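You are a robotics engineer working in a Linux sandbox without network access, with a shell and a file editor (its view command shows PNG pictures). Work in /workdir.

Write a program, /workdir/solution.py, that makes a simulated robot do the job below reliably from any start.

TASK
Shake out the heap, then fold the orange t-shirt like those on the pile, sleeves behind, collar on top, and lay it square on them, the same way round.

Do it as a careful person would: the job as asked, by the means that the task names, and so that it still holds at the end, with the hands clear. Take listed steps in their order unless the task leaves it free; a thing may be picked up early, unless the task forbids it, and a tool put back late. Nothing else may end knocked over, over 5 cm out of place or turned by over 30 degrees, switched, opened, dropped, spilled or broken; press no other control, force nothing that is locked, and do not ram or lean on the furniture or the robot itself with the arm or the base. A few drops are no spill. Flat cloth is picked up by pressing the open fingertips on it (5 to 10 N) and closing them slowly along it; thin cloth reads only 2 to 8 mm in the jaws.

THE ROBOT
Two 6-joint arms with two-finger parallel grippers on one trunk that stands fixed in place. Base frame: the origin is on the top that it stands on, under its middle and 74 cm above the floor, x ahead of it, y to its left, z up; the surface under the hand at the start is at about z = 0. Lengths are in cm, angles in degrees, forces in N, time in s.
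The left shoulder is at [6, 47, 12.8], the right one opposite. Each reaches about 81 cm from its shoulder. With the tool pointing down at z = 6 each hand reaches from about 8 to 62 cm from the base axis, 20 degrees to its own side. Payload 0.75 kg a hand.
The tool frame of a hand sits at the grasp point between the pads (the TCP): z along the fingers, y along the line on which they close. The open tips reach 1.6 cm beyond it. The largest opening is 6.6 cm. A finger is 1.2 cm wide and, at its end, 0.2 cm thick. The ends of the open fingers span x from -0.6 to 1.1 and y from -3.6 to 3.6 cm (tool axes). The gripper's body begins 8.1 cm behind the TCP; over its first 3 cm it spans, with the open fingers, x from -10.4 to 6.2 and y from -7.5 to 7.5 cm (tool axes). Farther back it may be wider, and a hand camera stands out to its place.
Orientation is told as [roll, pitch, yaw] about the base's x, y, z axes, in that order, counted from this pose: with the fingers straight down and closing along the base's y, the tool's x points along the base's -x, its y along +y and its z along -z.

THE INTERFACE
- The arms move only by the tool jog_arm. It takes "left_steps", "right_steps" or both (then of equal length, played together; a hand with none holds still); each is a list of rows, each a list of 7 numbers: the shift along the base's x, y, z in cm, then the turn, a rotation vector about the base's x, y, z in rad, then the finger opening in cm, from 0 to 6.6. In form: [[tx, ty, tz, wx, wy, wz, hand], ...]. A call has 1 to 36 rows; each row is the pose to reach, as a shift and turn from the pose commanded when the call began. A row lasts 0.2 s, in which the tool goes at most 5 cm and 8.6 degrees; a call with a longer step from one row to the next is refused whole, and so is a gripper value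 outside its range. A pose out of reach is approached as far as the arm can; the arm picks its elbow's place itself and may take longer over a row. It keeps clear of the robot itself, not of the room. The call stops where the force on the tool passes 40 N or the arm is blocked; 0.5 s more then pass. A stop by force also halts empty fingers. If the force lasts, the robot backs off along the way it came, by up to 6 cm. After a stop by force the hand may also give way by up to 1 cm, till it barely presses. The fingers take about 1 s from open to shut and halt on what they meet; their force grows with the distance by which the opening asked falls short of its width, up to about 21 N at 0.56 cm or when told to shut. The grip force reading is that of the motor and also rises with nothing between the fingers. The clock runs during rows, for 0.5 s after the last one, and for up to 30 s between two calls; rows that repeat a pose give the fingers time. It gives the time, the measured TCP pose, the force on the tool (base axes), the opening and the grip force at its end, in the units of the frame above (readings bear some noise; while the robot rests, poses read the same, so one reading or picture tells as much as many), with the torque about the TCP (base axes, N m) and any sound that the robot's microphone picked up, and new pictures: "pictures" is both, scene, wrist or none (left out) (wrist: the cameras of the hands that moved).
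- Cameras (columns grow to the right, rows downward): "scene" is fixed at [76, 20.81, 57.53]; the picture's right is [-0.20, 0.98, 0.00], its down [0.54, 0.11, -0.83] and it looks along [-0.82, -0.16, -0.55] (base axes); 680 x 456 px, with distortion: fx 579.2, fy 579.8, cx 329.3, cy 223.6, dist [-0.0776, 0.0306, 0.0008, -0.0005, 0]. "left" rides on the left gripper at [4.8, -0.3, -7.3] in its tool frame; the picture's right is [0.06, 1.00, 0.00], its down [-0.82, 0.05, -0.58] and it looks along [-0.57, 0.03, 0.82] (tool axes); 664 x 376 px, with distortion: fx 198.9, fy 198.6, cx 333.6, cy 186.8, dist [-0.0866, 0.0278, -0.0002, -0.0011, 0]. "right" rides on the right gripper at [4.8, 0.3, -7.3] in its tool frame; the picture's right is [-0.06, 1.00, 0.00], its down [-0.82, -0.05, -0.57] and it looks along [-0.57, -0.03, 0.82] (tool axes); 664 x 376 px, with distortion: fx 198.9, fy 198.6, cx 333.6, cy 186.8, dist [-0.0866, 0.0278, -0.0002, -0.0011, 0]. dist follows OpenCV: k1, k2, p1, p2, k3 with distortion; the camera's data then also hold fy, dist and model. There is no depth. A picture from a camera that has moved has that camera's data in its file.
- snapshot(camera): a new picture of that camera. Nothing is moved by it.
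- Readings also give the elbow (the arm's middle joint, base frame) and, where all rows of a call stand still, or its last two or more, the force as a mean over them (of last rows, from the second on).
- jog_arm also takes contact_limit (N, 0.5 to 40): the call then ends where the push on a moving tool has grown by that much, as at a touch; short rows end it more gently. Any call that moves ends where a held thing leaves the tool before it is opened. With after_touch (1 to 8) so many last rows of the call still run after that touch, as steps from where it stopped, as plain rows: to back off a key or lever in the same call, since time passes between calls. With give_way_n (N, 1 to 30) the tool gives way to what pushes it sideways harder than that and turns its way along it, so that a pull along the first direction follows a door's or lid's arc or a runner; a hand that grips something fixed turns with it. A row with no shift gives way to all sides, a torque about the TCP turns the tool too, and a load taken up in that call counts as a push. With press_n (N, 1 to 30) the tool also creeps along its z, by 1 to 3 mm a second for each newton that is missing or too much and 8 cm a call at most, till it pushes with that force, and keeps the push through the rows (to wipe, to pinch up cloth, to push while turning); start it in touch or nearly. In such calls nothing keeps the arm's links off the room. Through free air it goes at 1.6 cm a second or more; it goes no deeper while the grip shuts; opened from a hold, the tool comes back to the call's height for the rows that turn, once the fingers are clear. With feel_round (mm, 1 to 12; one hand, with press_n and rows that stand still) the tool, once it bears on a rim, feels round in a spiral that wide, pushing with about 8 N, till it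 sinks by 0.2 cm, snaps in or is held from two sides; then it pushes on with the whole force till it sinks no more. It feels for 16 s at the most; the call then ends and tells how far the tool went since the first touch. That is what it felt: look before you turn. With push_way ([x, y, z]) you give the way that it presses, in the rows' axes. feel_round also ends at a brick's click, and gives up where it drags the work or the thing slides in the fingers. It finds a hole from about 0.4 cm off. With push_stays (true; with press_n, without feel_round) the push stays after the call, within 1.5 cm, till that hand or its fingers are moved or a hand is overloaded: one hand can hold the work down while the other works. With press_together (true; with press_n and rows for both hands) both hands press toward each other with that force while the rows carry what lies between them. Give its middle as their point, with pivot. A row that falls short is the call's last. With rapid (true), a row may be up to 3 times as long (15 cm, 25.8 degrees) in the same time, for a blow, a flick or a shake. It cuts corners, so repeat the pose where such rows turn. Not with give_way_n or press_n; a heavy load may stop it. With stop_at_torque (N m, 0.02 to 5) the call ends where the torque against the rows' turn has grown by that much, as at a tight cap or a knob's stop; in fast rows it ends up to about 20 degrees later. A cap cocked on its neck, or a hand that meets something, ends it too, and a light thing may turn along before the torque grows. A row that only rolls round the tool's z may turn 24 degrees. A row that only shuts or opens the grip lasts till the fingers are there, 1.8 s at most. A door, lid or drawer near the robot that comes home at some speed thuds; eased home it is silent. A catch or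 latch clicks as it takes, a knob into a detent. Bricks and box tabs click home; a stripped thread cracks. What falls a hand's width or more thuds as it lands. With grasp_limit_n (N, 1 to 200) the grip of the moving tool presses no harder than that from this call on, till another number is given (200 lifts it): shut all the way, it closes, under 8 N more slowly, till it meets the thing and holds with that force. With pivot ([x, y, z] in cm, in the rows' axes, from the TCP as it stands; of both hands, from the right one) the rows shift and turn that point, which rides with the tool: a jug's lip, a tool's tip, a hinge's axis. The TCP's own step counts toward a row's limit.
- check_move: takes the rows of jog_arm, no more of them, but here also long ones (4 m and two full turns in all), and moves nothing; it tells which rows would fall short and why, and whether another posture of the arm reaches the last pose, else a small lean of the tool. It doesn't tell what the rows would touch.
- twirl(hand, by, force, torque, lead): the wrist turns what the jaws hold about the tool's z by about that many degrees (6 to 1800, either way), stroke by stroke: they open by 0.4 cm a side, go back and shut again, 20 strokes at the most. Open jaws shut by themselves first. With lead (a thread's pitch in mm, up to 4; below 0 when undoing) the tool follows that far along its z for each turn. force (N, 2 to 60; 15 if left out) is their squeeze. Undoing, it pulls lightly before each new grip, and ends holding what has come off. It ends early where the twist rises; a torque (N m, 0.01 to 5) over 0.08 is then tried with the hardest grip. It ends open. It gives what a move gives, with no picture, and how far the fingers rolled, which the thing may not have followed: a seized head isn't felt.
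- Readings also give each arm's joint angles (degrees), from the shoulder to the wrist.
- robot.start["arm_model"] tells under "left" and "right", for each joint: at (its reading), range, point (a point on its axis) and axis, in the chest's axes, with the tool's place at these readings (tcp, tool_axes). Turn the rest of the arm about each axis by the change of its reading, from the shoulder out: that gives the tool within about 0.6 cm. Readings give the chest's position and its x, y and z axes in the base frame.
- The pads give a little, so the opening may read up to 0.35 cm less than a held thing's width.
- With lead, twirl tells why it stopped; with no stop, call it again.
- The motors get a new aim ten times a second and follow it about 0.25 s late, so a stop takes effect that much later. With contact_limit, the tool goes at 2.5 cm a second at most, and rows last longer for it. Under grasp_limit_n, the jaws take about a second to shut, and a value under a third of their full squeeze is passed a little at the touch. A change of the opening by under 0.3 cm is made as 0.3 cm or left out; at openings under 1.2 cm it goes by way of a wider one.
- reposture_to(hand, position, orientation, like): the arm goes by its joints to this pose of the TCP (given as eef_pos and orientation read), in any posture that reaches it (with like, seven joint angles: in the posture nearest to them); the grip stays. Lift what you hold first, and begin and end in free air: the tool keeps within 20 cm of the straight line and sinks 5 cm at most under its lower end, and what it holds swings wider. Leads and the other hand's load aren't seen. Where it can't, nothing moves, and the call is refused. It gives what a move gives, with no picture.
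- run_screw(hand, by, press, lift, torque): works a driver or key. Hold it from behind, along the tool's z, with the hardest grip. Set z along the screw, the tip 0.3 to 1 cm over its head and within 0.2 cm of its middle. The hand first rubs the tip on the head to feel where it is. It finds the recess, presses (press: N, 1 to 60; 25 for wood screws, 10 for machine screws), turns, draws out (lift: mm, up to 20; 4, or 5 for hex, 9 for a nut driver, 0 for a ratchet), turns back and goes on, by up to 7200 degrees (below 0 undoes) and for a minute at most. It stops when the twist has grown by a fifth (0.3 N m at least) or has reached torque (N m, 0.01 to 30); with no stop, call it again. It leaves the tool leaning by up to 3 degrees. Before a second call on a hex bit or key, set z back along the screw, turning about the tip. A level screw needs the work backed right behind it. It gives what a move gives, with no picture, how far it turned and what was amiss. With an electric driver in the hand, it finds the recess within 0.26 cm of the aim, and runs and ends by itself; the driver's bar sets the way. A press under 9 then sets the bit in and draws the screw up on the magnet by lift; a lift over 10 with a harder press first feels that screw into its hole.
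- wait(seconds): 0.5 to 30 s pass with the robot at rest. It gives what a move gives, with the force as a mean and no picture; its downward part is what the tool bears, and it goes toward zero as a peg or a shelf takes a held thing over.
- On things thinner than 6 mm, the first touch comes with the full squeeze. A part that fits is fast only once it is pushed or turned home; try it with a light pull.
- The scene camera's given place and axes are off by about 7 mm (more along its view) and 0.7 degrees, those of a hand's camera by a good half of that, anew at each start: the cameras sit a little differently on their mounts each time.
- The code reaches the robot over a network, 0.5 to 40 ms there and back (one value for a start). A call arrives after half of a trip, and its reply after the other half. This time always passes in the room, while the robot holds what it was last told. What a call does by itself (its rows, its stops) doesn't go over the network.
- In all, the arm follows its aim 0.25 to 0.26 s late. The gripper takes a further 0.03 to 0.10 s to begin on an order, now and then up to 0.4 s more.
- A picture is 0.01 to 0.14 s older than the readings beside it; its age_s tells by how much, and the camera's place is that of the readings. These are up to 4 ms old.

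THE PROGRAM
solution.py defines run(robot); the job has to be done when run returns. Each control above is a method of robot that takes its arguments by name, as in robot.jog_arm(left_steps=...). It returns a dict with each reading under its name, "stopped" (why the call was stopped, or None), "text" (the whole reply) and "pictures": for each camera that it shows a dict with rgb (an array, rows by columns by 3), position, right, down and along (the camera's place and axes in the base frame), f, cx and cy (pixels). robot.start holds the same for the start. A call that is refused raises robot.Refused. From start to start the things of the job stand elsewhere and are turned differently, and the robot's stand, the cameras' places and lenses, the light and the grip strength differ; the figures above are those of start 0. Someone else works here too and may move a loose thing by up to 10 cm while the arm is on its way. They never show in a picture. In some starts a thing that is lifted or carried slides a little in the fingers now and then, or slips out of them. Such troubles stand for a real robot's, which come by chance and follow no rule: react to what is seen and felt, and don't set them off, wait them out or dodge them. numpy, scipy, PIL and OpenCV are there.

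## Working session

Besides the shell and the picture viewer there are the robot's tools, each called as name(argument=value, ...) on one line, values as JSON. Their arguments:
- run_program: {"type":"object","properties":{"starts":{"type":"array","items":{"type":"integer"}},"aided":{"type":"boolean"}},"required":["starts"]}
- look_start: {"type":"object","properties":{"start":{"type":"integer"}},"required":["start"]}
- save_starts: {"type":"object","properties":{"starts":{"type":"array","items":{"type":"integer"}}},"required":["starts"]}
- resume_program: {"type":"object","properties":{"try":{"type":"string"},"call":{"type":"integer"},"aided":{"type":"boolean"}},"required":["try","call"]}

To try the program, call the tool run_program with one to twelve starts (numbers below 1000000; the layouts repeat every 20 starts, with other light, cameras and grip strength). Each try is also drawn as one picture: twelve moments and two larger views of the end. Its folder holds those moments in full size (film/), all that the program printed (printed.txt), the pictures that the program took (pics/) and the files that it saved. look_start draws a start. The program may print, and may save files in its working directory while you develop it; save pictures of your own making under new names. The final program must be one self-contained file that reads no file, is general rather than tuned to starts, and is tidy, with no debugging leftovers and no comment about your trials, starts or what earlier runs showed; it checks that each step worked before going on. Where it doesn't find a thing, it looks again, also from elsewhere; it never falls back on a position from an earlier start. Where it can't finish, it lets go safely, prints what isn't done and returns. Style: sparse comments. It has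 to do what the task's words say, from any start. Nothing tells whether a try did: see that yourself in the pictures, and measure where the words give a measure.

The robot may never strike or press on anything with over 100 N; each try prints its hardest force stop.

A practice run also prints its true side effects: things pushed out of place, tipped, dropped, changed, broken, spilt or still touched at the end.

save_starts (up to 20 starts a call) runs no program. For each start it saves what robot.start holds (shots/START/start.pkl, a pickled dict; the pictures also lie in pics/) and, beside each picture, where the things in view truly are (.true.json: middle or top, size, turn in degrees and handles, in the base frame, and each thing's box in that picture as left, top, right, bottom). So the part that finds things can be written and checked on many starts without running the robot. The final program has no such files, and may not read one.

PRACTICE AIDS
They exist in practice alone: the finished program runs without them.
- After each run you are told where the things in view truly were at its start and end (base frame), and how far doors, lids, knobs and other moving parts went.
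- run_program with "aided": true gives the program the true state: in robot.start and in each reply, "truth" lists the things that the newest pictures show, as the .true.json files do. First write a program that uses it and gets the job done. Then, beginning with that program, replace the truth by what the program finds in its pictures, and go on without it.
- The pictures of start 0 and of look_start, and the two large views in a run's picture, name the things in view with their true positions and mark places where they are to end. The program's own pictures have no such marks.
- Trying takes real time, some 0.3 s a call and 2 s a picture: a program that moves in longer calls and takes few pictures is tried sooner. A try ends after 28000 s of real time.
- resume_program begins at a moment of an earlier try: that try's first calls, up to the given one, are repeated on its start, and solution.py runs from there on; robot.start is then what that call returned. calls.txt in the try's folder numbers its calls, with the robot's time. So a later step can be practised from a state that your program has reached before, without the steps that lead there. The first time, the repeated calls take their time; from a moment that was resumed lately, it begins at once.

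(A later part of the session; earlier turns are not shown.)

```bash
cd /workdir; cat src/a_head.py src/b_arms.py src/c_eyes.py
```

```text
"""Shakes out the orange t-shirt, folds it and lays it on the pile of folded ones."""
import re
from collections import namedtuple
from contextlib import suppress
from itertools import permutations

import cv2
import numpy as np
from scipy.optimize import least_squares
from scipy.spatial import cKDTree
from scipy.spatial.transform import Rotation

HANDS = ('left', 'right')
SIDE = {'left': 1, 'right': -1}
OTHER = {'left': 'right', 'right': 'left'}
UP = np.array([0.0, 0.0, 1.0])
LAST_START = 1100  # s on the robot's clock; no new attempt is begun later


class Trouble(Exception):
    """A step did not work; the job goes on from a new look."""


class Slip(Trouble):
    """The jaws do not hold the cloth."""


class Lost(Trouble):
    """No part of the shirt lies free on the table."""


# ---------------------------------------------------------------- geometry

def unit(degrees):
    return np.array([np.cos(np.radians(degrees)), np.sin(np.radians(degrees))])


def heading(d):
    return np.degrees(np.arctan2(d[1], d[0]))


def wrap(degrees, period=360):
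    return (degrees + period / 2) % period - period / 2


def norm(v):
    return np.linalg.norm(v, axis=-1)


def at(xy, z):
    return np.array([xy[0], xy[1], z], float)


def place(pose, points):
    """From (along, across) of a pose (x, y, heading) to the base frame."""
    points = np.asarray(points, float)
    return pose[:2] + points[..., :1] * unit(pose[2]) + points[..., 1:] * unit(pose[2] + 90)


def within(pose, xy):
    d = np.asarray(xy, float) - pose[:2]
    return np.stack([d @ unit(pose[2]), d @ unit(pose[2] + 90)], -1)


def rectangle(pose, length, width):
    return place(pose, np.array([[-1, -1], [1, -1], [1, 1], [-1, 1]]) * [length / 2, width / 2])


def resample(polygon, gap):
    p = np.r_[polygon, polygon[:1]]
    s = np.r_[0, np.cumsum(norm(np.diff(p, axis=0)))]
    t = np.arange(0, s[-1], gap)
    return np.c_[np.interp(t, s, p[:, 0]), np.interp(t, s, p[:, 1])]


# ---------------------------------------------------------------- arms

SHOULDER = {h: np.array([6, 47 * SIDE[h], 12.8]) for h in HANDS}
UPPER_ARM, FOREARM, WRIST, LONGEST = 30.59, 30.0, 19.97, 76.0
FINGERS_DOWN = np.diag([-1.0, 1.0, -1.0])
GRIPPER_BODY = np.array([[x, y, z] for x, y in ((-10.4, -3.5), (-10.4, 3.5), (6.2, -3.5), (6.2, 3.5),
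                                                (-3, -7.5), (-3, 7.5), (3, -7.5), (3, 7.5)) for z in (-8.1, -12)])
TILTS = Rotation.from_rotvec([[0, 0, 0]] + [[*(np.radians(m) * unit(a)), 0] for m in range(2, 102, 2)
                                            for a in range(0, 360, 15)]).as_matrix()
Way = namedtuple('Way', 'position rotation opening rows', defaults=(None, None, None, 1))


def tool(yaw, lean=0):
    """Jaws level and across the direction yaw, the fingers leaning forward along it."""
    return Rotation.from_euler('ZY', [yaw, -lean], degrees=True).as_matrix() @ FINGERS_DOWN


def azimuth(hand, p):
    return heading(np.asarray(p)[:2] - SHOULDER[hand][:2])


def turn_between(A, B):
    return Rotation.from_matrix(B @ A.T).as_rotvec()


def blend(a, b, share):
    turn = Rotation.from_rotvec(turn_between(a.rotation, b.rotation) * share).as_matrix()
    return Way(a.position + (b.position - a.position) * share, turn @ a.rotation,
               a.opening + (b.opening - a.opening) * share)


def subdivide(stages, step, turn):
    """Rows of at most this step and turn through stages that each hold a Way for every moving hand."""
    rows = stages[:1]
    for a, b in zip(stages, stages[1:]):
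        n = max(max(norm(b[h].position - a[h].position) / step, b[h].rows,
                    np.degrees(norm(turn_between(a[h].rotation, b[h].rotation))) / turn) for h in b)
        n = int(np.ceil(n - 1e-6))
        rows += [{h: blend(a[h], b[h], i / n) for h in b} for i in range(1, n + 1)]
    return rows


class Arm:
    """The joints of one arm. They stand off their readings by offsets that the hand's camera reveals."""

    def __init__(self, hand):
        self.side, self.shoulder, self.offsets = SIDE[hand], SHOULDER[hand], np.zeros(6)

    def joints(self, p, R):
        w = p - WRIST * R[..., 2] - self.shoulder
        swing = np.arctan2(w[..., 1], w[..., 0])
        bend = np.arccos(np.clip((norm(w) ** 2 - UPPER_ARM ** 2 - FOREARM ** 2) / (2 * UPPER_ARM * FOREARM), -1, 1))
        rise = np.arctan2(norm(w[..., :2]), w[..., 2])
        rise -= np.arctan2(FOREARM * np.sin(bend), UPPER_ARM + FOREARM * np.cos(bend))
        M = Rotation.from_euler('ZY', np.stack([swing, rise + bend], -1)).inv().as_matrix() @ R
        twist, roll = np.arctan2(M[..., 1, 2], M[..., 0, 2]), np.arctan2(M[..., 2, 1], -M[..., 2, 0])
        return np.degrees(np.stack([swing, rise, bend, twist, np.arccos(np.clip(M[..., 2, 2], -1, 1)), roll], -1))

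    def pose(self, q):
        upper, fore = Rotation.from_euler('ZY', [[q[0], q[1]], [q[0], q[1] + q[2]]], degrees=True).as_matrix()
        R = fore @ Rotation.from_euler('ZYZ', q[3:], degrees=True).as_matrix()
        return self.shoulder + UPPER_ARM * upper[:, 2] + FOREARM * fore[:, 2] + WRIST * R[:, 2], R

    def as_true(self, p, R):
        return self.pose(self.joints(p, R) + self.offsets)

    def as_read(self, p, R):
        return self.pose(self.joints(p, R) - self.offsets)

    def can_take(self, p, R, margin=0.0, partner=None):
        """Which of the rotations R the arm can take at p, keeping to its side of a partner hand."""
        swing, rise, bend, twist, pitch, roll = (self.joints(p, R) - self.offsets).T
        good = (swing * self.side > margin - 75) & (rise < 77) & (bend > 22 + 6 * margin) & (bend < 158)
        good &= (np.abs(twist) < 100) & (pitch > 13) & (pitch < 120 - 2 * margin) & (np.abs(roll) < 165 - 10 * margin)
        if partner is not None:
            gap = (partner - p) * [1, 1, 0]
            good &= (gap @ R @ GRIPPER_BODY.T).max(1) < norm(gap) * (norm(gap) / 2 - 0.5 - 0.5 * min(margin, 1))
        return good

    def nearest_rotation(self, p, R, partner=None):
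        """R, leant as little as lets the arm reach p with room to spare; more is spared up high."""
        spare = np.clip((p[2] - 8) / 8, 0, 2.6)
        if self.can_take(p, R[None], spare, partner)[0]:
            return R
        tilted = R @ TILTS
        for margin in (spare, spare / 2, 0):
            good = self.can_take(p, tilted, margin, partner)
            if good.any():
                return tilted[good.argmax()]
        raise Trouble('a pose is out of reach')

    def halfway(self, a, b):
        """A stop between two Ways, if the wrist has to roll the long way round."""
        first, last = self.joints(*a[:2]), self.joints(*b[:2])
        if abs(last[5] - first[5]) > 150:
            return blend(a, b, 0.5)._replace(rotation=self.pose((first + last) / 2)[1])


class Arms:
    """Moves the hands by their true poses."""

    def __init__(self, robot):
        self.robot, self.reading = robot, robot.start
        self.arm = {h: Arm(h) for h in HANDS}
        self.opening = {h: min(6.6, self.width(h)) if self.width(h) > 2.4 else 0.0 for h in HANDS}

    def read(self, hand):
        turn = Rotation.from_euler('xyz', self.reading[hand + '_orientation'], degrees=True)
        return np.array(self.reading[hand + '_eef_pos'], float), turn.as_matrix() @ FINGERS_DOWN

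    def position(self, hand):
        return self.arm[hand].as_true(*self.read(hand))[0]

    def width(self, hand):
        return self.reading[hand + '_gripper_width']

    def plan(self, ways, step, turn):
        """The rows, as the robot reads poses, with the tools leant where the reach asks for it."""
        stages = [{h: Way(*self.arm[h].as_true(*self.read(h)), self.opening[h]) for h in ways}]
        for k in range(max(map(len, ways.values()))):
            last, stage = stages[-1], {}
            for h, way in ways.items():
                goal = way[k] if k < len(way) else Way()
                stage[h] = Way(*(old if new is None else new for old, new in zip(last[h], goal)))
                stage[h] = stage[h]._replace(position=np.array(stage[h].position, float))
            halves = {h: self.arm[h].halfway(last[h], stage[h]) for h in ways}
            if any(halves.values()):
                stages.append({h: halves[h] or blend(last[h], stage[h], 0.5) for h in ways})
            stages.append(stage)
        rows = []
        for row in subdivide(stages, 0.96 * step, 0.92 * turn)[1:]:
            rows.append({})
            for h, (p, R, opening, _) in row.items():
                if norm(p - stages[0][h].position) > 0.01:
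                    R = self.arm[h].nearest_rotation(p, R, row[OTHER[h]].position if len(row) == 2 else None)
                rows[-1][h] = Way(*self.arm[h].as_read(p, R), opening)
        return rows

    def play(self, rows, step, turn, options):
        """Runs rows till one falls short; gives those that are left."""
        start = {h: Way(*self.read(h), self.opening[h]) for h in rows[0]}
        rows = subdivide([start] + rows, step, turn)[1:]
        while rows:
            part, rows = rows[:36], rows[36:]
            steps = {h + '_steps': [[*map(float, r[h].position - start[h].position),
                                     *map(float, turn_between(start[h].rotation, r[h].rotation)),
                                     float(np.clip(r[h].opening, 0, 6.6))] for r in part] for h in start}
            try:
                self.reading = self.robot.jog_arm(**steps, **options)
            except self.robot.Refused as refusal:
                raise Trouble(str(refusal))
            start = part[-1]
            self.opening.update({h: way.opening for h, way in start.items()})
            if self.reading['stopped']:
                raise (Slip if 'left the tool' in self.reading['stopped'] else Trouble)(self.reading['stopped'])
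            short = re.search(r'out of reach.*?row (\d+)', self.reading['text'])
            if short:
                rest = part[int(short.group(1)):] + rows
                return rest[min(2, len(rest) - 1):]

    def move(self, ways, step=4.7, **options):
        """Takes each hand through its list of Ways."""
        turn = 25 if options.get('rapid') else 8.5
        rows = self.plan(ways, step, turn)
        for _ in range(4):
            rows = self.play(rows, step, turn, options)
            if not rows:
                return self.reading
        raise Trouble('a pose is out of reach')

    def shift(self, shifts, **options):
        return self.move({h: [Way(self.position(h) + d)] for h, d in shifts.items()}, **options)

    def reposture(self, hand, position):
        """Frees an arm that its rows no longer move, by way of its joints."""
        with suppress(self.robot.Refused):
            self.reading = self.robot.reposture_to(hand=hand, position=list(map(float, position)), orientation=[0, 0, 0])


# ---------------------------------------------------------------- cameras

TABLE_COLOUR = np.array([181, 162, 111])


def square(n):
    return np.ones((n, n), np.uint8)


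def grow(mask, kernel):
    return cv2.dilate(mask.astype(np.uint8), kernel) > 0


def shrink(mask, kernel):
    return cv2.erode(mask.astype(np.uint8), kernel) > 0


def large_parts(mask, least):
    _, labels, stats, _ = cv2.connectedComponentsWithStats(mask.astype(np.uint8))
    return (stats[:, cv2.CC_STAT_AREA] > least)[labels] & mask


def balanced(colour):
    """The picture scaled so that the table round the mat has the same colour for every camera and light."""
    hue, sat, val = cv2.split(cv2.cvtColor(colour, cv2.COLOR_RGB2HSV))
    mat = large_parts((hue > 190) & (hue < 240) & (sat > 0.15) & (val > 55), 1500)
    table = grow(mat, square(25)) & shrink((hue > 28) & (hue < 80) & (sat > 0.12) & (sat < 0.68) & (val > 70), square(3))
    return colour * np.float32(TABLE_COLOUR / np.median(colour[table], 0)) if table.sum() > 200 else colour


class View:
    """A picture with its colour classes and a camera pose that can be corrected."""

    def __init__(self, picture, arm=None, tool_pose=None):
        self.arm, self.tool_pose = arm, tool_pose
        self.rgb = np.ascontiguousarray(picture['rgb'])
        axes = np.array([picture['right'], picture['down'], picture['along']], float).T
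        self.told = np.array(picture['position'], float), Rotation.from_matrix(axes).as_matrix()
        self.correct(np.zeros(6))
        self.K = np.array([[picture['f'], 0, picture['cx']], [0, picture.get('fy', picture['f']), picture['cy']], [0, 0, 1.0]])
        self.dist = np.array(picture.get('dist', [0] * 5), float)
        colour = balanced(cv2.GaussianBlur(self.rgb.astype(np.float32), (0, 0), 0.7))
        hue, sat, val = cv2.split(cv2.cvtColor(colour, cv2.COLOR_RGB2HSV))
        dark = (val < 40) | ((val < 75) & (sat < 0.35))
        blue = (hue > 196) & (hue < 232) & (sat > 0.22) & ~dark
        table = (hue > 34) & (hue < 62) & (sat > 0.22) & (sat < 0.62) & (val > 70)
        self.orange = (hue > 10) & (hue < 32) & (sat > 0.54) & ~dark
        self.white = (sat < 0.3) & (val > 130) & ((hue < 100) | (sat < 0.12))
        grey = dark | (((val < 56) | ((sat < 0.66) & (val < 72)) | ((sat < 0.4) & (val < 125))) & ~blue & ~table)
        self.clear = ~grow(large_parts(grow(shrink(grey, square(3)), square(3)), 1500), square(13))
        blueness = (colour[..., 2] + 2) / (colour[..., 0] + colour[..., 2] + 4)
        self.rim = self.mat_rim(large_parts(blue, 400), table, self.orange | dark, blueness)

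    def expected(self):
        """The camera's pose by the readings and by what is known of its arm's offsets."""
        if not self.arm:
            return self.told
        p, R = self.arm.as_true(*self.tool_pose)
        turn = R @ self.tool_pose[1].T
        return p + turn @ (self.told[0] - self.tool_pose[0]), turn @ self.told[1]

    def correct(self, error, pose=None):
        p, R = pose or self.expected()
        self.p, self.R = p + error[3:], Rotation.from_rotvec(error[:3]).as_matrix() @ R

    def mat_rim(self, mat, table, other, tone):
        """Rays, in the camera's axes, to the border between the mat and the table."""
        near = grow(mat, square(11))
        if (near & table).sum() < 50:
            return np.zeros((0, 3))
        level = (np.median(tone[mat]) + np.median(tone[near & table])) / 2
        inner = (tone > level) & near
        edge = inner & ~shrink(inner, square(3)) & ~grow(other, square(7))
        edge &= grow(shrink(mat, square(3)), square(7)) & grow(shrink(table, square(3)), square(7))
        v, u = np.nonzero(edge)
        if len(u) < 20:
            return np.zeros((0, 3))
        pick = np.linspace(0, len(u) - 1, min(len(u), 300)).astype(int)
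        u, v = u[pick], v[pick]
        slope = np.stack([g[v, u] for g in np.gradient(tone)[::-1]], 1)
        offset = slope * ((level - tone[v, u]) / (norm(slope) ** 2 + 1e-6))[:, None]
        pixels = np.c_[u, v] + np.clip(offset, -1.5, 1.5)
        xy = cv2.undistortPointsIter(pixels.reshape(-1, 1, 2), self.K, self.dist, None, None, (3, 30, 1e-6))
        rays = np.c_[xy.reshape(-1, 2), np.ones(len(u))]
        return rays / norm(rays)[:, None]

    def project(self, points):
        q = (points - self.p) @ self.R
        depth = np.maximum(q[..., 2], 1e-3)
        x, y = q[..., 0] / depth, q[..., 1] / depth
        r2 = np.minimum(x * x + y * y, 25)
        k1, k2, p1, p2, k3 = self.dist
        radial = 1 + r2 * (k1 + r2 * (k2 + r2 * k3))
        u = self.K[0, 0] * (x * radial + 2 * p1 * x * y + p2 * (r2 + 2 * x * x)) + self.K[0, 2]
        v = self.K[1, 1] * (y * radial + p1 * (r2 + 2 * y * y) + 2 * p2 * x * y) + self.K[1, 2]
        return np.clip(u, -1e4, 1e4).astype(np.float32), np.clip(v, -1e4, 1e4).astype(np.float32)


def rim_error(view, mat):
    """Angle from each rim ray to the nearest side of the mat (x, y, heading, length, width)."""
    corners = np.c_[rectangle(mat, *mat[3:]), np.zeros(4)] - view.p
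    normals = np.cross(np.roll(corners, -1, 0), corners)
    return (view.rim @ view.R.T @ (normals / norm(normals)[:, None]).T).min(1)


def calibrate(views, mat=None, doubt=0.8):
    """Corrects the cameras' poses by the mat's rim; a mat that isn't given is found as well."""
    known = mat is not None
    if not known:
        rim = []
        for view in views:
            rays = view.rim @ view.R.T
            rays = rays[rays[:, 2] < -0.4]
            rim.append((view.p - rays * (view.p[2] / rays[:, 2:]))[:, :2])
        rim = np.concatenate(rim)
        if len(rim) < 200:
            raise Trouble('the mat is not in view')
        low, high = np.percentile(rim, [4, 96], 0)
        mat = np.r_[(low + high) / 2, 0, high - low]
    doubts = [np.repeat([np.radians(doubt if view.arm else 0.5), 0.5], 3) for view in views]
    prior = np.r_[np.full(5, 1e10 if known else 1e-2), np.concatenate(doubts) ** -2.0]
    poses = {view: view.expected() for view in views}
    first = np.r_[mat, np.zeros(6 * len(views))]
    x = first.copy()

    def error(view, y):
        view.correct(y[5:], poses[view])
        return rim_error(view, y[:5])

    for scale in [0.06] * 4 + [0.02] * 4 + [0.006] * 3 + [0.002] * 3:
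        H, g = np.diag(prior), prior * (x - first)
        for i, view in enumerate(views):
            k = np.r_[0:5, 5 + 6 * i:11 + 6 * i]
            r = error(view, x[k])
            J = np.array([error(view, x[k] + d) - r for d in np.eye(11) * 1e-5]).T * 1e5
            weight = 0.2 / min(scale, 0.006) ** 2 / (1 + (r / scale) ** 2) ** 2
            H[np.ix_(k, k)] += J.T @ (J * weight[:, None])
            g[k] += J.T @ (weight * r)
        x -= np.linalg.solve(H, g)
    for view, found in zip(views, x[5:].reshape(-1, 6)):
        view.correct(found)
    return x[:5]


def fit_offsets(arm, views):
    """Gives an arm the joint offsets that best explain the corrected poses of its camera."""
    def misfit(offsets):
        arm.offsets = offsets
        poses = [(view, *view.expected()) for view in views if view.arm is arm]
        errors = [np.r_[(p - view.p) / 0.3, np.degrees(turn_between(R, view.R)) / 0.4] for view, p, R in poses]
        return np.concatenate(errors + [offsets / [1.2, 0.7, 0.7, 5, 3, 3]])

    arm.offsets = least_squares(misfit, arm.offsets + 0.1).x


# ---------------------------------------------------------------- the table from above

CELL = 0.2
GX, GY = np.meshgrid(np.arange(72, -2, -CELL), np.arange(62, -44, -CELL), indexing='ij')
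Block = namedtuple('Block', 'pose length width height')


def to_xy(cells):
    return np.array([GX[0, 0], GY[0, 0]]) - np.asarray(cells, float)[..., ::-1] * CELL


def to_cells(xy):
    return ((np.array([GX[0, 0], GY[0, 0]]) - xy) / CELL)[..., ::-1]


def disc(radius):
    n = 2 * round(radius / CELL) + 1
    return cv2.getStructuringElement(cv2.MORPH_ELLIPSE, (n, n))


def filled(polygon):
    mask = np.zeros(GX.shape, np.uint8)
    cv2.fillPoly(mask, [np.round(to_cells(polygon) * 8).astype(np.int32)], 1, shift=3)
    return mask > 0


def area(mask):
    return mask.sum() * CELL ** 2


def points(mask):
    return np.c_[GX[mask], GY[mask]]


def outline(mask, gap=0.5):
    """Counter-clockwise points round the largest part of a mask."""
    contour = max(cv2.findContours(mask.astype(np.uint8), cv2.RETR_EXTERNAL, cv2.CHAIN_APPROX_NONE)[0], key=len)
    xy = to_xy(contour[:, 0])
    return resample(np.mean([np.roll(xy, k, 0) for k in range(-2, 3)], 0), gap)


def parts(mask):
    """The larger parts of a mask with their holes filled, largest first."""
    contours = cv2.findContours(mask.astype(np.uint8), cv2.RETR_EXTERNAL, cv2.CHAIN_APPROX_NONE)[0]
    found = [filled(to_xy(c[:, 0])) for c in contours if cv2.contourArea(c) * CELL ** 2 > 50]
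    return sorted(found, key=area, reverse=True)


def warp(view, z):
    layers = np.dstack([view.orange, view.white, view.clear]).astype(np.float32)
    return cv2.remap(layers, *view.project(np.dstack([GX, GY, np.full_like(GX, z)])), cv2.INTER_LINEAR)


def hidden_by(view, pile, z):
    foot = rectangle(pile.pose, pile.length + 2.5, pile.width + 3)
    top = view.p[:2] + (foot - view.p[:2]) * (view.p[2] - z) / (view.p[2] - pile.height)
    return filled(cv2.convexHull(np.r_[foot, top].astype(np.float32))[:, 0])


def from_above(views, z, pile=None):
    """The orange things on the plane z and the white print, from the steepest views."""
    total, shares = np.zeros(GX.shape), np.zeros(GX.shape + (2,))
    for view in views:
        layers = warp(view, z)
        seen = layers[..., 2] > 0.99
        if pile:
            seen &= ~hidden_by(view, pile, z)
        height = view.p[2] - z
        steep = height ** 2 / (height ** 2 + (GX - view.p[0]) ** 2 + (GY - view.p[1]) ** 2)
        inside = cv2.distanceTransform(seen.astype(np.uint8), cv2.DIST_L2, 3)
        weight = np.minimum(inside / 10, 1) * steep ** 6 / height ** 2
        total += weight
        shares += layers[..., :2] * weight[..., None]
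    orange, white = np.moveaxis(shares, 2, 0) / np.maximum(total, 1e-15)
    cloth = grow(shrink(orange > 0.5, disc(0.3)), disc(0.3))
    cloth |= (orange + white > 0.5) & shrink(grow(cloth, disc(4)), disc(4))
    cloth = shrink(grow(cloth, disc(0.3)), disc(0.3))
    return parts(cloth), white > 0.4


def block_round(mask, angle, height):
    """The least rectangle round a mask, headed as near to the given angle as can be."""
    centre, sides, found = cv2.minAreaRect(outline(mask).astype(np.float32))
    turned = angle + wrap(found - angle, 90)
    length, width = sides if abs(wrap(turned - found, 180)) < 45 else sides[::-1]
    return Block(np.r_[centre, wrap(turned)], length, width, height)


def fill_of(mask, block):
    return area(mask) / (block.length * block.width)


def pile_in(views, height, angle=None):
    """The pile, if in view: the orange rectangle with a print on it, headed about angle, else away from the print."""
    things, white = from_above(views, height)
    found = []
    for thing in things:
        for core in parts(shrink(thing, disc(4))):
            top = thing & grow(core, disc(5.5))
            mark = white & shrink(top, disc(0.6))
            if area(mark) > 8 and area(top) < 680:
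                away = heading(points(top).mean(0) - points(mark).mean(0))
                block = block_round(top, away if angle is None else angle, height)
                found.append((fill_of(top, block), block))
    fill, pile = max(found, key=lambda f: f[0], default=(0, None))
    return pile if fill > 0.78 else None


def print_height(views, pile):
    """The height at which two views see the pile's print at the same place."""
    top = filled(rectangle(pile.pose, pile.length - 3, pile.width - 5))
    marks = [(warp(view, pile.height)[..., 1] > 0.4) & top for view in views]
    if min(map(area, marks)) < 8:
        return pile.height
    spots = [points(mark).mean(0) for mark in marks]
    slopes = [(view.p[:2] - spot) / (view.p[2] - pile.height) for view, spot in zip(views, spots)]
    d = slopes[0] - slopes[1]
    return pile.height + np.clip((spots[1] - spots[0]) @ d / (d @ d), -3, 3)
```

```bash
cd /workdir; cat src/d_shape.py src/e_job.py
```

```text
# ---------------------------------------------------------------- the shirt's shape

# Neck, collar, shoulder, cuff (two corners), armpit and hem, as (toward the collar, across).
HALF_PATTERN = np.array([[21, 0], [21.8, 4.7], [16.3, 12.5], [10.5, 23], [3.8, 18.3], [4.8, 14.8], [-21.8, 14.8]])
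# What must be covered before folding: the sleeves' ends and the hem's corners may be turned in.
HALF_CORE = np.array([[19, 0], [20, 4.7], [15.2, 11.5], [11, 14.5], [4, 13], [-16, 13], [-19.5, 9]])
PATTERN, CORE = (np.r_[half, half[:0:-1] * [1, -1]] for half in (HALF_PATTERN, HALF_CORE))


def match_pattern(mask):
    """The pose in which the flat shirt's outline best fits round the mask, and how well (1: wholly)."""
    coarse = cv2.resize(mask.astype(np.float32), None, fx=0.25, fy=0.25, interpolation=cv2.INTER_AREA)
    cell, r = 4 * CELL, 40
    best = (-np.inf, None)
    for angle in range(0, 360, 4):
        shape = np.zeros((2 * r + 1, 2 * r + 1), np.uint8)
        corners = r - place(np.array([0, 0, angle]), PATTERN)[:, ::-1] / cell
        cv2.fillPoly(shape, [np.round(corners * 8).astype(np.int32)], 255, cv2.LINE_AA, 3)
        shape = shape.astype(np.float32) / 255
        soft = cv2.GaussianBlur(shape, (0, 0), 1.5)
        edges = -cv2.Laplacian(soft, cv2.CV_32F)
        kernel = edges / (edges * shape).sum() + np.minimum(2 * soft, 1) * cell ** 2 / 500
        scores = cv2.filter2D(coarse, -1, kernel, borderType=cv2.BORDER_CONSTANT) - area(mask) / 500
        _, score, _, where = cv2.minMaxLoc(scores)
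        if score > best[0]:
            best = score, np.r_[to_xy(np.array(where) * 4 + 1.5), angle]
    score, pose = best
    model = resample(PATTERN, 0.25)
    normals = (np.roll(model, -1, 0) - np.roll(model, 1, 0))[:, ::-1] * [1, -1]
    normals /= norm(normals)[:, None]
    tree, seen = cKDTree(model), outline(mask, 1.0)
    for _ in range(6):
        q = within(pose, seen)
        distance, i = tree.query(q)
        n, weight = normals[i], 1 / (1 + (distance / 1.5) ** 2) ** 2
        J = np.c_[n, q[:, 0] * n[:, 1] - q[:, 1] * n[:, 0]]
        e = np.linalg.solve(J.T @ (J * weight[:, None]) + np.diag([0.5, 0.5, 50]), J.T @ (weight * ((q - model[i]) * n).sum(1)))
        pose = np.r_[place(pose, e[:2]), wrap(pose[2] + np.degrees(e[2]))]
    return pose, score


Tip = namedtuple('Tip', 'point inward angle')


def tips(mask):
    """The corners of a mask's outline, and plain points of its edges between them."""
    o = outline(mask)
    before, after = np.roll(o, 8, 0) - o, np.roll(o, -8, 0) - o
    angle = (heading(before.T) - heading(after.T)) % 360
    found, free = [], angle < 200
    for i in np.argsort(angle):
        if free[i]:
            found.append(Tip(o[i], unit(heading(after[i]) + angle[i] / 2), angle[i]))
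            free[(i + np.arange(-9, 10)) % len(o)] = False
    return found


def flaws(mask, pose):
    """The area that the flat shirt would cover and doesn't (the collar's counts more), and the area beyond it."""
    bare = within(pose, points(filled(place(pose, CORE)) & ~mask))
    missing = np.where((bare[:, 0] > 10) & (np.abs(bare[:, 1]) < 8), 4, 1).sum() * CELL ** 2
    return missing, area(mask & ~grow(filled(place(pose, PATTERN)), disc(2.5)))


def hems(mask):
    """The corners of straight edges that are as long as the hem and have square sides."""
    found, rim = [tip for tip in tips(mask) if tip.angle < 130], outline(mask)
    for a, b in permutations(found, 2):
        length = norm(b.point - a.point)
        if 25 < length < 32:
            pose = np.r_[(a.point + b.point) / 2, heading(b.point - a.point) + 90]
            along, across = within(pose, rim).T
            edge, sides = (np.abs(across) < length / 2 - 4) & (along < 18), (along > 4) & (along < 17)
            if edge.any() and sides.any() and along.min() > -2.5 and np.abs(along[edge]).max() < 3.2 \
                    and np.abs(np.abs(across[sides]) - length / 2 - 0.7).max() < 2.7:
                yield a, b


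def extent(mask, pose, axis, where):
    """The least and the greatest reach of a mask along one axis of a pose, at a place on the other axis."""
    q = within(pose, points(mask))
    line = q[np.abs(q[:, 1 - axis] - where) < 0.8, axis]
    if not len(line):
        raise Trouble('the shirt does not lie as it should')
    return np.percentile(line, [0.5, 99.5])


# ---------------------------------------------------------------- looking and handling

STANCE_ANGLES = np.array([(yaw, lean) for yaw in range(-180, 180, 6) for lean in (-24, -12, 0, 8, 16, 24, 30, 36, 42, 48)])
STANCES = np.array([tool(*angles) for angles in STANCE_ANGLES])
Touch = namedtuple('Touch', 'point rotation cost')
Sight = namedtuple('Sight', 'mask face_up')


class Workplace:
    """Where the mat, the pile and the shirt are."""

    def __init__(self, robot):
        self.arms = Arms(robot)
        self.mat = self.pile = self.home = None
        self.lane = self.skew = 0.0

    def look(self, spots, inward=0, lean=0):
        ways = {h: [Way(spot, tool(-inward * SIDE[h], lean), 6.6)] for h, spot in spots.items()}
        pictures = self.arms.move(ways, pictures='wrist')['pictures']
        return [View(pictures[h], self.arms.arm[h], self.arms.read(h)) for h in spots]

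    def look_over_mat(self):
        stops = [{'left': (25, self.lane + 14, 32), 'right': (18, self.lane - 14, 31)},
                 {'left': (41, self.lane + 14, 24), 'right': (46, self.lane - 14, 24)}]
        return [view for stop in stops[::1 if self.arms.position('left')[0] < 33 else -1] for view in self.look(stop)]

    def find_places(self):
        views = [View(self.arms.robot.snapshot(camera='scene')['pictures']['scene'])] + self.look_over_mat()
        views += self.look({h: (35, 14 * SIDE[h], 24) for h in HANDS}, 90, 30)
        for doubt in (4, 1, 0.6, 0.6):
            self.mat = calibrate(views, doubt=doubt)
            for arm in self.arms.arm.values():
                fit_offsets(arm, views)
        above = self.find_pile()
        aside = self.look({'left': at(self.pile.pose[:2] - [7, 16], 30)})
        calibrate(aside, self.mat)
        self.pile = pile_in(above, print_height(above + aside, self.pile)) or self.pile

    def look_at(self, spot):
        views = self.look({'left': at(np.subtract(spot, [7, 0]), 37)})
        calibrate(views, self.mat)
        return views

    def find_pile(self):
        """Looks for the pile till it lies right under the camera; gives that view."""
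        elsewhere = [(30, 34), (32, 18), (30, 46), (40, 32), (22, 28)]
        spot = self.pile.pose[:2] if self.pile else elsewhere.pop(0)
        for _ in range(9):
            views = self.look_at(spot)
            pile = pile_in(views, self.pile.height, self.pile.pose[2]) if self.pile else pile_in(views, 4.0)
            if pile and norm(pile.pose[:2] - spot) < 4.5:
                self.pile = self.pile._replace(pose=pile.pose) if self.pile else pile
                return views
            if not pile and not elsewhere:
                break
            spot = pile.pose[:2] if pile else elsewhere.pop(0)
        raise Trouble('the pile is not in view')

    def survey(self, z=0.6):
        views = self.look_over_mat()
        calibrate(views, self.mat)
        things, white = from_above(views, z, self.pile)
        beside_pile = filled(rectangle(self.pile.pose, self.pile.length + 4.5, self.pile.width + 5))
        if any(area(thing & beside_pile) > 8 for thing in things) or len(things) > 1:
            with suppress(Trouble):
                self.find_pile()
                things, white = from_above(views, z, self.pile)
        if not things:
            raise Lost('the shirt is not in view')
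        return Sight(things[0], area(white & shrink(things[0], disc(1))) > 6)


class Hands(Workplace):
    """Ways to handle cloth."""

    def parked(self, hand):
        return [Way(at(self.arms.position(hand), max(self.arms.position(hand)[2], 16))),
                Way((28, self.lane + 36 * SIDE[hand], 28), tool(-20 * SIDE[hand]))]

    def stance(self, hand, xy, yaw, partner=None, period=360, strict=1.0):
        """The best way to set a hand's tips on the cloth at xy, facing about yaw; None if there is none."""
        arm, spot = self.arms.arm[hand], at(xy, 0.3)
        partner = None if partner is None else at(partner, 0)
        good = arm.can_take(spot + UP, STANCES, 1, partner) & arm.can_take(spot + 7 * UP, STANCES, 0.3, partner)
        body = spot + (GRIPPER_BODY - [0, 0, 1.6]) @ STANCES.transpose(0, 2, 1)
        across = within(self.mat, body[..., :2])[..., 1]
        beside = ((across < -self.mat[4] / 2 - 2) & (body[..., 2] < 9.5)) | ((across > self.mat[4] / 2 - 1) & (body[..., 2] < 6.5))
        good &= ~beside.any(1)
        cost = strict * np.abs(wrap(STANCE_ANGLES[:, 0] - yaw, period)) + 0.6 * np.abs(STANCE_ANGLES[:, 1])
        cost += 0.1 * np.abs(wrap(STANCE_ANGLES[:, 0] - azimuth(hand, xy)))
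        best = np.where(good, cost, np.inf).argmin()
        return Touch(np.array(xy, float), STANCES[best], cost[best]) if good[best] else None

    def facing(self, p, q, strict=1.0):
        """Touches for both hands at two points, facing each other; None if they can't be had."""
        options = []
        for left, right in ((p, q), (q, p)):
            if left[1] > right[1] - 3:
                pair = {'left': self.stance('left', left, heading(right - left), right, strict=strict),
                        'right': self.stance('right', right, heading(left - right), left, strict=strict)}
                if all(pair.values()):
                    options.append(pair)
        return min(options, key=lambda pair: sum(t.cost for t in pair.values()), default=None)

    def set_down(self, touches, opening, height=0.6):
        if not touches or not all(touches.values()):
            raise Trouble('the shirt is out of reach')
        ways, goals = {h: self.parked(h) for h in HANDS}, {}
        for h, t in touches.items():
            goals[h] = Way(at(t.point, height) - 1.6 * t.rotation[:, 2], t.rotation)
            ways[h] = [Way(at(self.arms.position(h), max(self.arms.position(h)[2], 12))),
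                       Way(goals[h].position + 10 * UP, t.rotation, opening), Way(goals[h].position + 3 * UP)]
        self.arms.move(ways)
        self.arms.move({h: [goal] for h, goal in goals.items()}, step=2.5)

    def pinch(self, choices, opening=4.5, height=0.6):
        """Gathers the cloth between the fingertips, at one choice of touches after another; gives the places held."""
        for touches, push in zip(choices, (5, 7, 8)):
            self.set_down(touches, opening, height)
            for _ in range(3):
                with suppress(Slip):  # cloth that gathers in the closing jaws can pass for a slip
                    self.arms.move({h: [Way(rows=3), Way(opening=0, rows=5), Way()] for h in touches},
                                   press_n=push, grasp_limit_n=6)
                    break
            with suppress(Slip):
                self.arms.shift({h: 3 * UP for h in touches}, step=1.6)
            if all(map(self.holds, touches)):
                return {h: touch.point for h, touch in touches.items()}
            self.arms.move({h: [Way(at(self.arms.position(h), height + 2)), Way(opening=opening)] for h in touches})
        raise Slip('the jaws catch no cloth')

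    def holds(self, hand):
        return self.arms.opening[hand] < 1 and self.arms.width(hand) > 0.07

    def check_grip(self, hands):
        if not all(map(self.holds, hands)):
            raise Slip('the shirt slipped out of the jaws')

    def let_go(self, wipes):
        """Opens the jaws, wipes the cloth off them the given way and rises."""
        ways = {}
        for h, wipe in wipes.items():
            p, share = self.arms.position(h), 1.5 / max(norm(wipe), 1.5)
            # The hand gives way as it opens, so that the rear finger does not shove the cloth into a wave.
            ways[h] = [Way(p + at(share * wipe, 0.3), opening=3, rows=3), Way(p + at(wipe, 0.8), rows=4), Way(p + at(wipe, 12))]
        self.arms.move(ways)

    def carry_over(self, goals, wipe):
        """Takes what the hands hold over an arc to these points and leaves it there."""
        ways, wipes = {}, {}
        for h, goal in goals.items():
            p = self.arms.position(h)
            d, angles = goal - p, np.linspace(0, np.pi, 11)[1:]
            ways[h] = [Way(p + d * (1 - np.cos(t)) / 2 + UP * 0.4 * norm(d) * np.sin(t)) for t in angles]
            wipes[h] = wipe * unit(heading(d))
        self.arms.move(ways)
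        self.check_grip(goals)
        self.let_go(wipes)

    def shake(self, hands):
        ways = {h: [Way(self.arms.position(h) - depth * UP) for depth in (10, 10, 0, 0) * 2] for h in hands}
        self.arms.move(ways, step=14, rapid=True)
        self.check_grip(hands)

    def abreast(self, half, stops, line=None, **options):
        """Both hands, this far to either side of a line (else the lane), go through stops of (along, z, lean)."""
        line = np.array([0, self.lane, 0]) if line is None else line
        self.arms.move({h: [Way(at(place(line, [a, half * SIDE[h]]), z), tool(line[2] - 86 * SIDE[h], lean))
                            for a, z, lean in stops] for h in HANDS}, **options)

    def span(self):
        return norm(self.arms.position('left') - self.arms.position('right'))

    def stretch(self):
        """Draws the hands apart till the cloth between them is taut."""
        for turn in range(8):
            hand, before = HANDS[turn % 2], self.span()
            self.arms.move({hand: [Way(rows=8)]}, press_n=2, push_way=[0, SIDE[hand], 0])
            if self.span() < before + 1.8 or self.span() > 44:
                break

    def shake_out(self, hand, choices, height=0.6):
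        """Lifts the shirt by one point, shakes it and draws it out along the mat's diagonal."""
        self.pinch([{hand: touch} for touch in choices], height=height)
        side = SIDE[hand]
        top, far = (34, self.lane + 14 * side, 52), (58, self.lane + 14 * side, 45)
        near = (17, side * max(side * self.lane - 12, -12), 3.5)
        self.arms.move({hand: [Way(self.arms.position(hand) + 20 * UP), Way(top, tool(azimuth(hand, top), 60))]})
        self.shake([hand])
        self.arms.move({hand: [Way(far), Way(rows=2), Way(near, tool(-100 * side, 28))]})
        self.let_go({hand: np.zeros(2)})
        return np.array([near[:2], near[:2]])

    def hoist(self, half):
        self.abreast(half, [(30, 46, 55)])
        self.check_grip(HANDS)

    def print_shows(self):
        views = [View(self.arms.reading['pictures'][h], self.arms.arm[h], self.arms.read(h)) for h in HANDS]
        things, white = from_above(views, 0.6, self.pile)
        return sum(area(white & shrink(thing, disc(1)) & (np.abs(GY - self.lane) < 9)) for thing in things) > 8

    def draw_down(self, half, outward, watch=False):
        """Shakes the hanging shirt and draws it down along the lane; if watched, it stops where the print comes up."""
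        self.shake(HANDS)
        start, end, top = (62, 20, 38) if half > 16.2 else (8.5, 54.5, 43) if outward else (62, 14, 43)
        reach, way = LONGEST - np.clip(13.5 - half, 0, 3), np.sign(end - start)
        start = min(start, 6 + np.sqrt(reach ** 2 - (47 + abs(self.lane) - half) ** 2 - (44 - SHOULDER['left'][2]) ** 2))
        first, low = np.array([start, top, 50]), np.array([end - 5 * way, 4.5, 16])
        stops = [(start, 44, 55)] * 3 + [first]
        if watch:
            self.abreast(half, stops + [first + 0.72 * (low - first)], pictures='wrist')
            if self.print_shows():
                self.hoist(half)
                return self.draw_down(half, not outward)
        self.abreast(half, ([] if watch else stops) + [low, (end, V['lay_z'], 16)])
        return way

    def spread(self, choices, outward, face_down=False):
        """Lifts the shirt by two points, draws it taut and lays it along the lane, to the robot or outward."""
        self.pinch(choices)
        half = self.span() / 2 - 0.3
        self.arms.shift({h: 9 * UP for h in HANDS})
        self.hoist(half)
        self.stretch()
        half = self.span() / 2 - 0.3
        self.hoist(half)
        way = self.draw_down(half, outward, face_down and half <= 16.2)
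        held = np.array([self.arms.position(h)[:2] for h in HANDS])
        self.let_go({h: np.array([(V['lay_w'] if face_down else 2.5) * way, 0.8 * SIDE[h]]) for h in HANDS})
        return held

    def put_down(self):
        """Leaves whatever the hands hold on the mat, and raises them."""
        for _ in range(3):
            holding = [h for h in HANDS if self.holds(h)]
            with suppress(Trouble):
                if holding:
                    self.arms.move({h: [Way(at(self.arms.position(h), 34))] for h in HANDS})
                    self.abreast(np.clip(self.span() / 2, 7, 12), [(44, 30, 40), (24, 5, 28)],
                                 np.array([0, self.lane - 4 * SIDE[holding[0]] * (len(holding) == 1) - 2, 0]))
                self.arms.move({h: [Way(opening=4), Way(at(self.arms.position(h), 24))] for h in HANDS})
                return
        for h in HANDS:
            self.arms.reposture(h, (30, self.lane + 20 * SIDE[h], 24))

    def push_pile(self, goal):
        """One push toward a pose, with the left hand's open fingers against a side of the pile."""
        pose = self.pile.pose
        self.home = pose if self.home is None else self.home
        d, turn = goal[:2] - pose[:2], wrap(goal[2] - pose[2])
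        side = np.sign(d @ unit(pose[2] + 90))
        inward, pushes = pose[2] + 90 * side, np.ceil(norm(d) / 13)
        aside = np.clip(wrap(heading(d) - inward) - turn / 2, -25, 25)
        slant = np.clip(aside, -10, 10)
        run = np.clip(d @ unit(inward + turn / 2 + aside) / pushes, 1.5, 13)
        steer = np.clip(turn / 2 + 2 * (aside - slant) if pushes > 1 else turn + aside - slant, -1.6 * run, 1.6 * run)
        contact = np.array([-self.pile.width / 2 - 1, np.clip(-0.1 * slant - 2.2 * steer / run, -5, 5) - 0.7 * side])
        before, after = np.r_[pose[:2], inward], np.r_[pose[:2] + run * unit(inward + steer / 2 + slant), inward + steer]
        yaw, lean, start = pose[2] - 90 - self.skew, -9 * side, place(before, contact - [3.5, 0])
        with suppress(Trouble):
            self.arms.move({'right': self.parked('right'),
                            'left': [Way(at(start, 16), tool(yaw, lean), 6.6), Way(at(start, 3))]})
            self.arms.move({'left': [Way(at(place(before, contact), 2.9)),
                                     Way(at(place(after, contact), 2.9), tool(yaw + steer, lean))]}, step=1.2)
            self.pile = self.pile._replace(pose=np.r_[after[:2], pose[2] + steer])
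        back, meant = self.arms.position('left') - at(2.5 * unit(inward + steer), 0), self.pile.pose[2]
        self.arms.move({'left': [Way(back), Way(at(back, 18))]})
        self.find_pile()
        self.skew = np.clip(self.skew + 0.6 * wrap(self.pile.pose[2] - meant), -8, 8)

    def slide_pile(self, goal, retreat, near_enough=None):
        """Pushes the pile to a pose; where it arrives askew, it takes a new run from the side of retreat."""
        for _ in range(10):
            along, across = np.abs(within(goal, self.pile.pose[:2]))
            turn = abs(wrap(goal[2] - self.pile.pose[2]))
            if near_enough(self.pile.pose) if near_enough else across < 1.8 and along < 2.8 and turn < 13:
                return
            self.push_pile(goal if across > 1.5 else np.r_[place(goal, [0, 11 * retreat]), goal[2]])
        raise Trouble('the pile could not be slid into place')

    def make_room(self):
        """Chooses the lane on which the shirt is worked, and slides the pile off it if need be."""
        edge = lambda: rectangle(*self.pile[:3])[:, 1].min()
        lack = self.mat[1] - 3.5 + 23 - edge()
        if lack > 4:
            with suppress(Trouble):
                self.find_pile()
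                self.slide_pile(self.pile.pose + [0, lack + 2, 0], 1)
        self.lane = np.clip(min(0, edge() - 24.5), self.mat[1] - 3.5, self.mat[1] + 3.5)
```

```bash
cd /workdir; cat src/f_steps.py
```

```text
# ---------------------------------------------------------------- opening the shirt out

def distance_to_segment(xy, ends):
    d = ends[1] - ends[0]
    share = np.clip((xy - ends[0]) @ d / (d @ d + 1e-9), 0, 1)
    return norm(xy - ends[0] - share * d)


def tip_near(found, xy):
    return min(found, key=lambda tip: norm(tip.point - xy) + tip.angle / 25)


class Opener(Hands):
    """Takes the shirt up by ever better points, at last by its sleeves and its hem, till it lies flat, face down."""

    def __init__(self, robot):
        super().__init__(robot)
        self.taken = []
        self.chance = np.random.default_rng(0)

    def free_tips(self, mask):
        room = np.array([self.pile.length, self.pile.width]) / 2 + 3.5
        return [tip for tip in tips(mask) if (np.abs(within(self.pile.pose, tip.point)) > room).any()]

    def whim(self):
        """Varies the choice of holds more and more, so that no poor hold is taken for ever."""
        return self.chance.normal() * np.clip(len(self.taken) - 3, 0, 8) / 8

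    def take_tip(self, mask, held):
        """Shakes the shirt out by the sharpest tip that lies far from where it was last held."""
        def worth(tip):
            return (0 if held is None else distance_to_segment(tip.point, held)) - tip.angle / 5 + 4 * self.whim()

        for tip in sorted(self.free_tips(mask), key=worth, reverse=True):
            choices = {h: [self.stance(h, tip.point + inset * tip.inward, heading(tip.inward), period=180, strict=0.3)
                           for inset in (1.8, 3.2)] for h in HANDS}
            able = [h for h in HANDS if choices[h][0]]
            if able:
                hand = min(able, key=lambda h: choices[h][0].cost + norm(tip.point - SHOULDER[h][:2]))
                self.taken.append('tip')
                return self.shake_out(hand, choices[hand])
        raise Lost('no tip of the shirt is within reach')

    def pairs(self, sight, pose, score, held):
        """Kinds of hold with their two tips, the most promising first."""
        found, size = self.free_tips(sight.mask), area(sight.mask)
        if self.taken[-2:] != ['hem'] * 2 or (sight.face_up and score > 0.6):
            for a, b in hems(sight.mask):
                if score < 0.45 or within(pose, (a.point + b.point) / 2)[0] < -13:
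                    yield 'hem', a, b
            if found and held is not None and self.taken[-1] == 'hem' and size > 950:
                yield 'hem', *(tip_near(found, xy) for xy in held)
        sharp = [tip for tip in found if tip.angle < 150]
        if sharp and self.taken[-2:] != ['sleeves'] * 2 and self.taken[-1] != 'tip' and score > 0.32 and size > 600:
            cuffs = place(pose, [[9, 22], [9, -22]])
            a, b = (tip_near(sharp, cuff) for cuff in cuffs)
            off, length = norm(cuffs - [a.point, b.point]).max(), norm(a.point - b.point)
            if (off < 6 and length > 34) or (score > 0.45 and off < 10 and length > 31):
                yield 'sleeves', a, b
        if found and held is not None and self.taken[-4:] != ['far'] * 4 and (size > 480 or self.taken[-1] == 'tip'):
            ends = [tip_near(found, xy) for xy in held]
            found.sort(key=lambda tip: tip.angle / 12 - distance_to_segment(tip.point, held) + 3 * self.whim())
            for far in found[:3]:
                for end in sorted(ends, key=lambda tip: norm(tip.point - far.point)):
                    if norm(end.point - far.point) > 21:
                        yield 'far', far, end

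    def open_further(self, sight, pose, score, held):
        """Takes the shirt up and lays it down once more; gives the points at which it was let go."""
        for kind, a, b in self.pairs(sight, pose, score, held) if self.taken else ():
            insets, strict = ((2.2, 3.4), 1.0) if kind == 'hem' else ((1.8, 3.2), 0.5)
            choices = [self.facing(a.point + inset * a.inward, b.point + inset * b.inward, strict) for inset in insets]
            if choices[0]:
                self.taken.append(kind)
                left, right = (choices[0][h].point for h in HANDS)
                lies_beyond = (points(sight.mask).mean(0) - right) @ unit(heading(left - right) - 90) > 0
                return self.spread(choices, outward=lies_beyond == sight.face_up, face_down=kind == 'hem')
        return self.take_tip(sight.mask, held)

    def open_out(self):
        held = None
        while self.arms.reading['t'] < LAST_START:
            self.make_room()
            sight = self.survey()
            pose, score = match_pattern(sight.mask)
            missing, extra = flaws(sight.mask, pose)
            placed = abs(wrap(pose[2], 180)) < 20 and abs(pose[0] - 35) < 7 and abs(pose[1] - self.lane) < 6
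            slack = 6 * min(self.taken.count('hem'), 4)
            flat = missing < 32 + slack and extra < 15 and area(sight.mask) > 1240 - 2 * slack
            if self.taken and placed and flat and not sight.face_up:
                return sight.mask, pose
            held = self.open_further(sight, pose, score, held)
        raise Trouble('the shirt could not be spread out flat')
```

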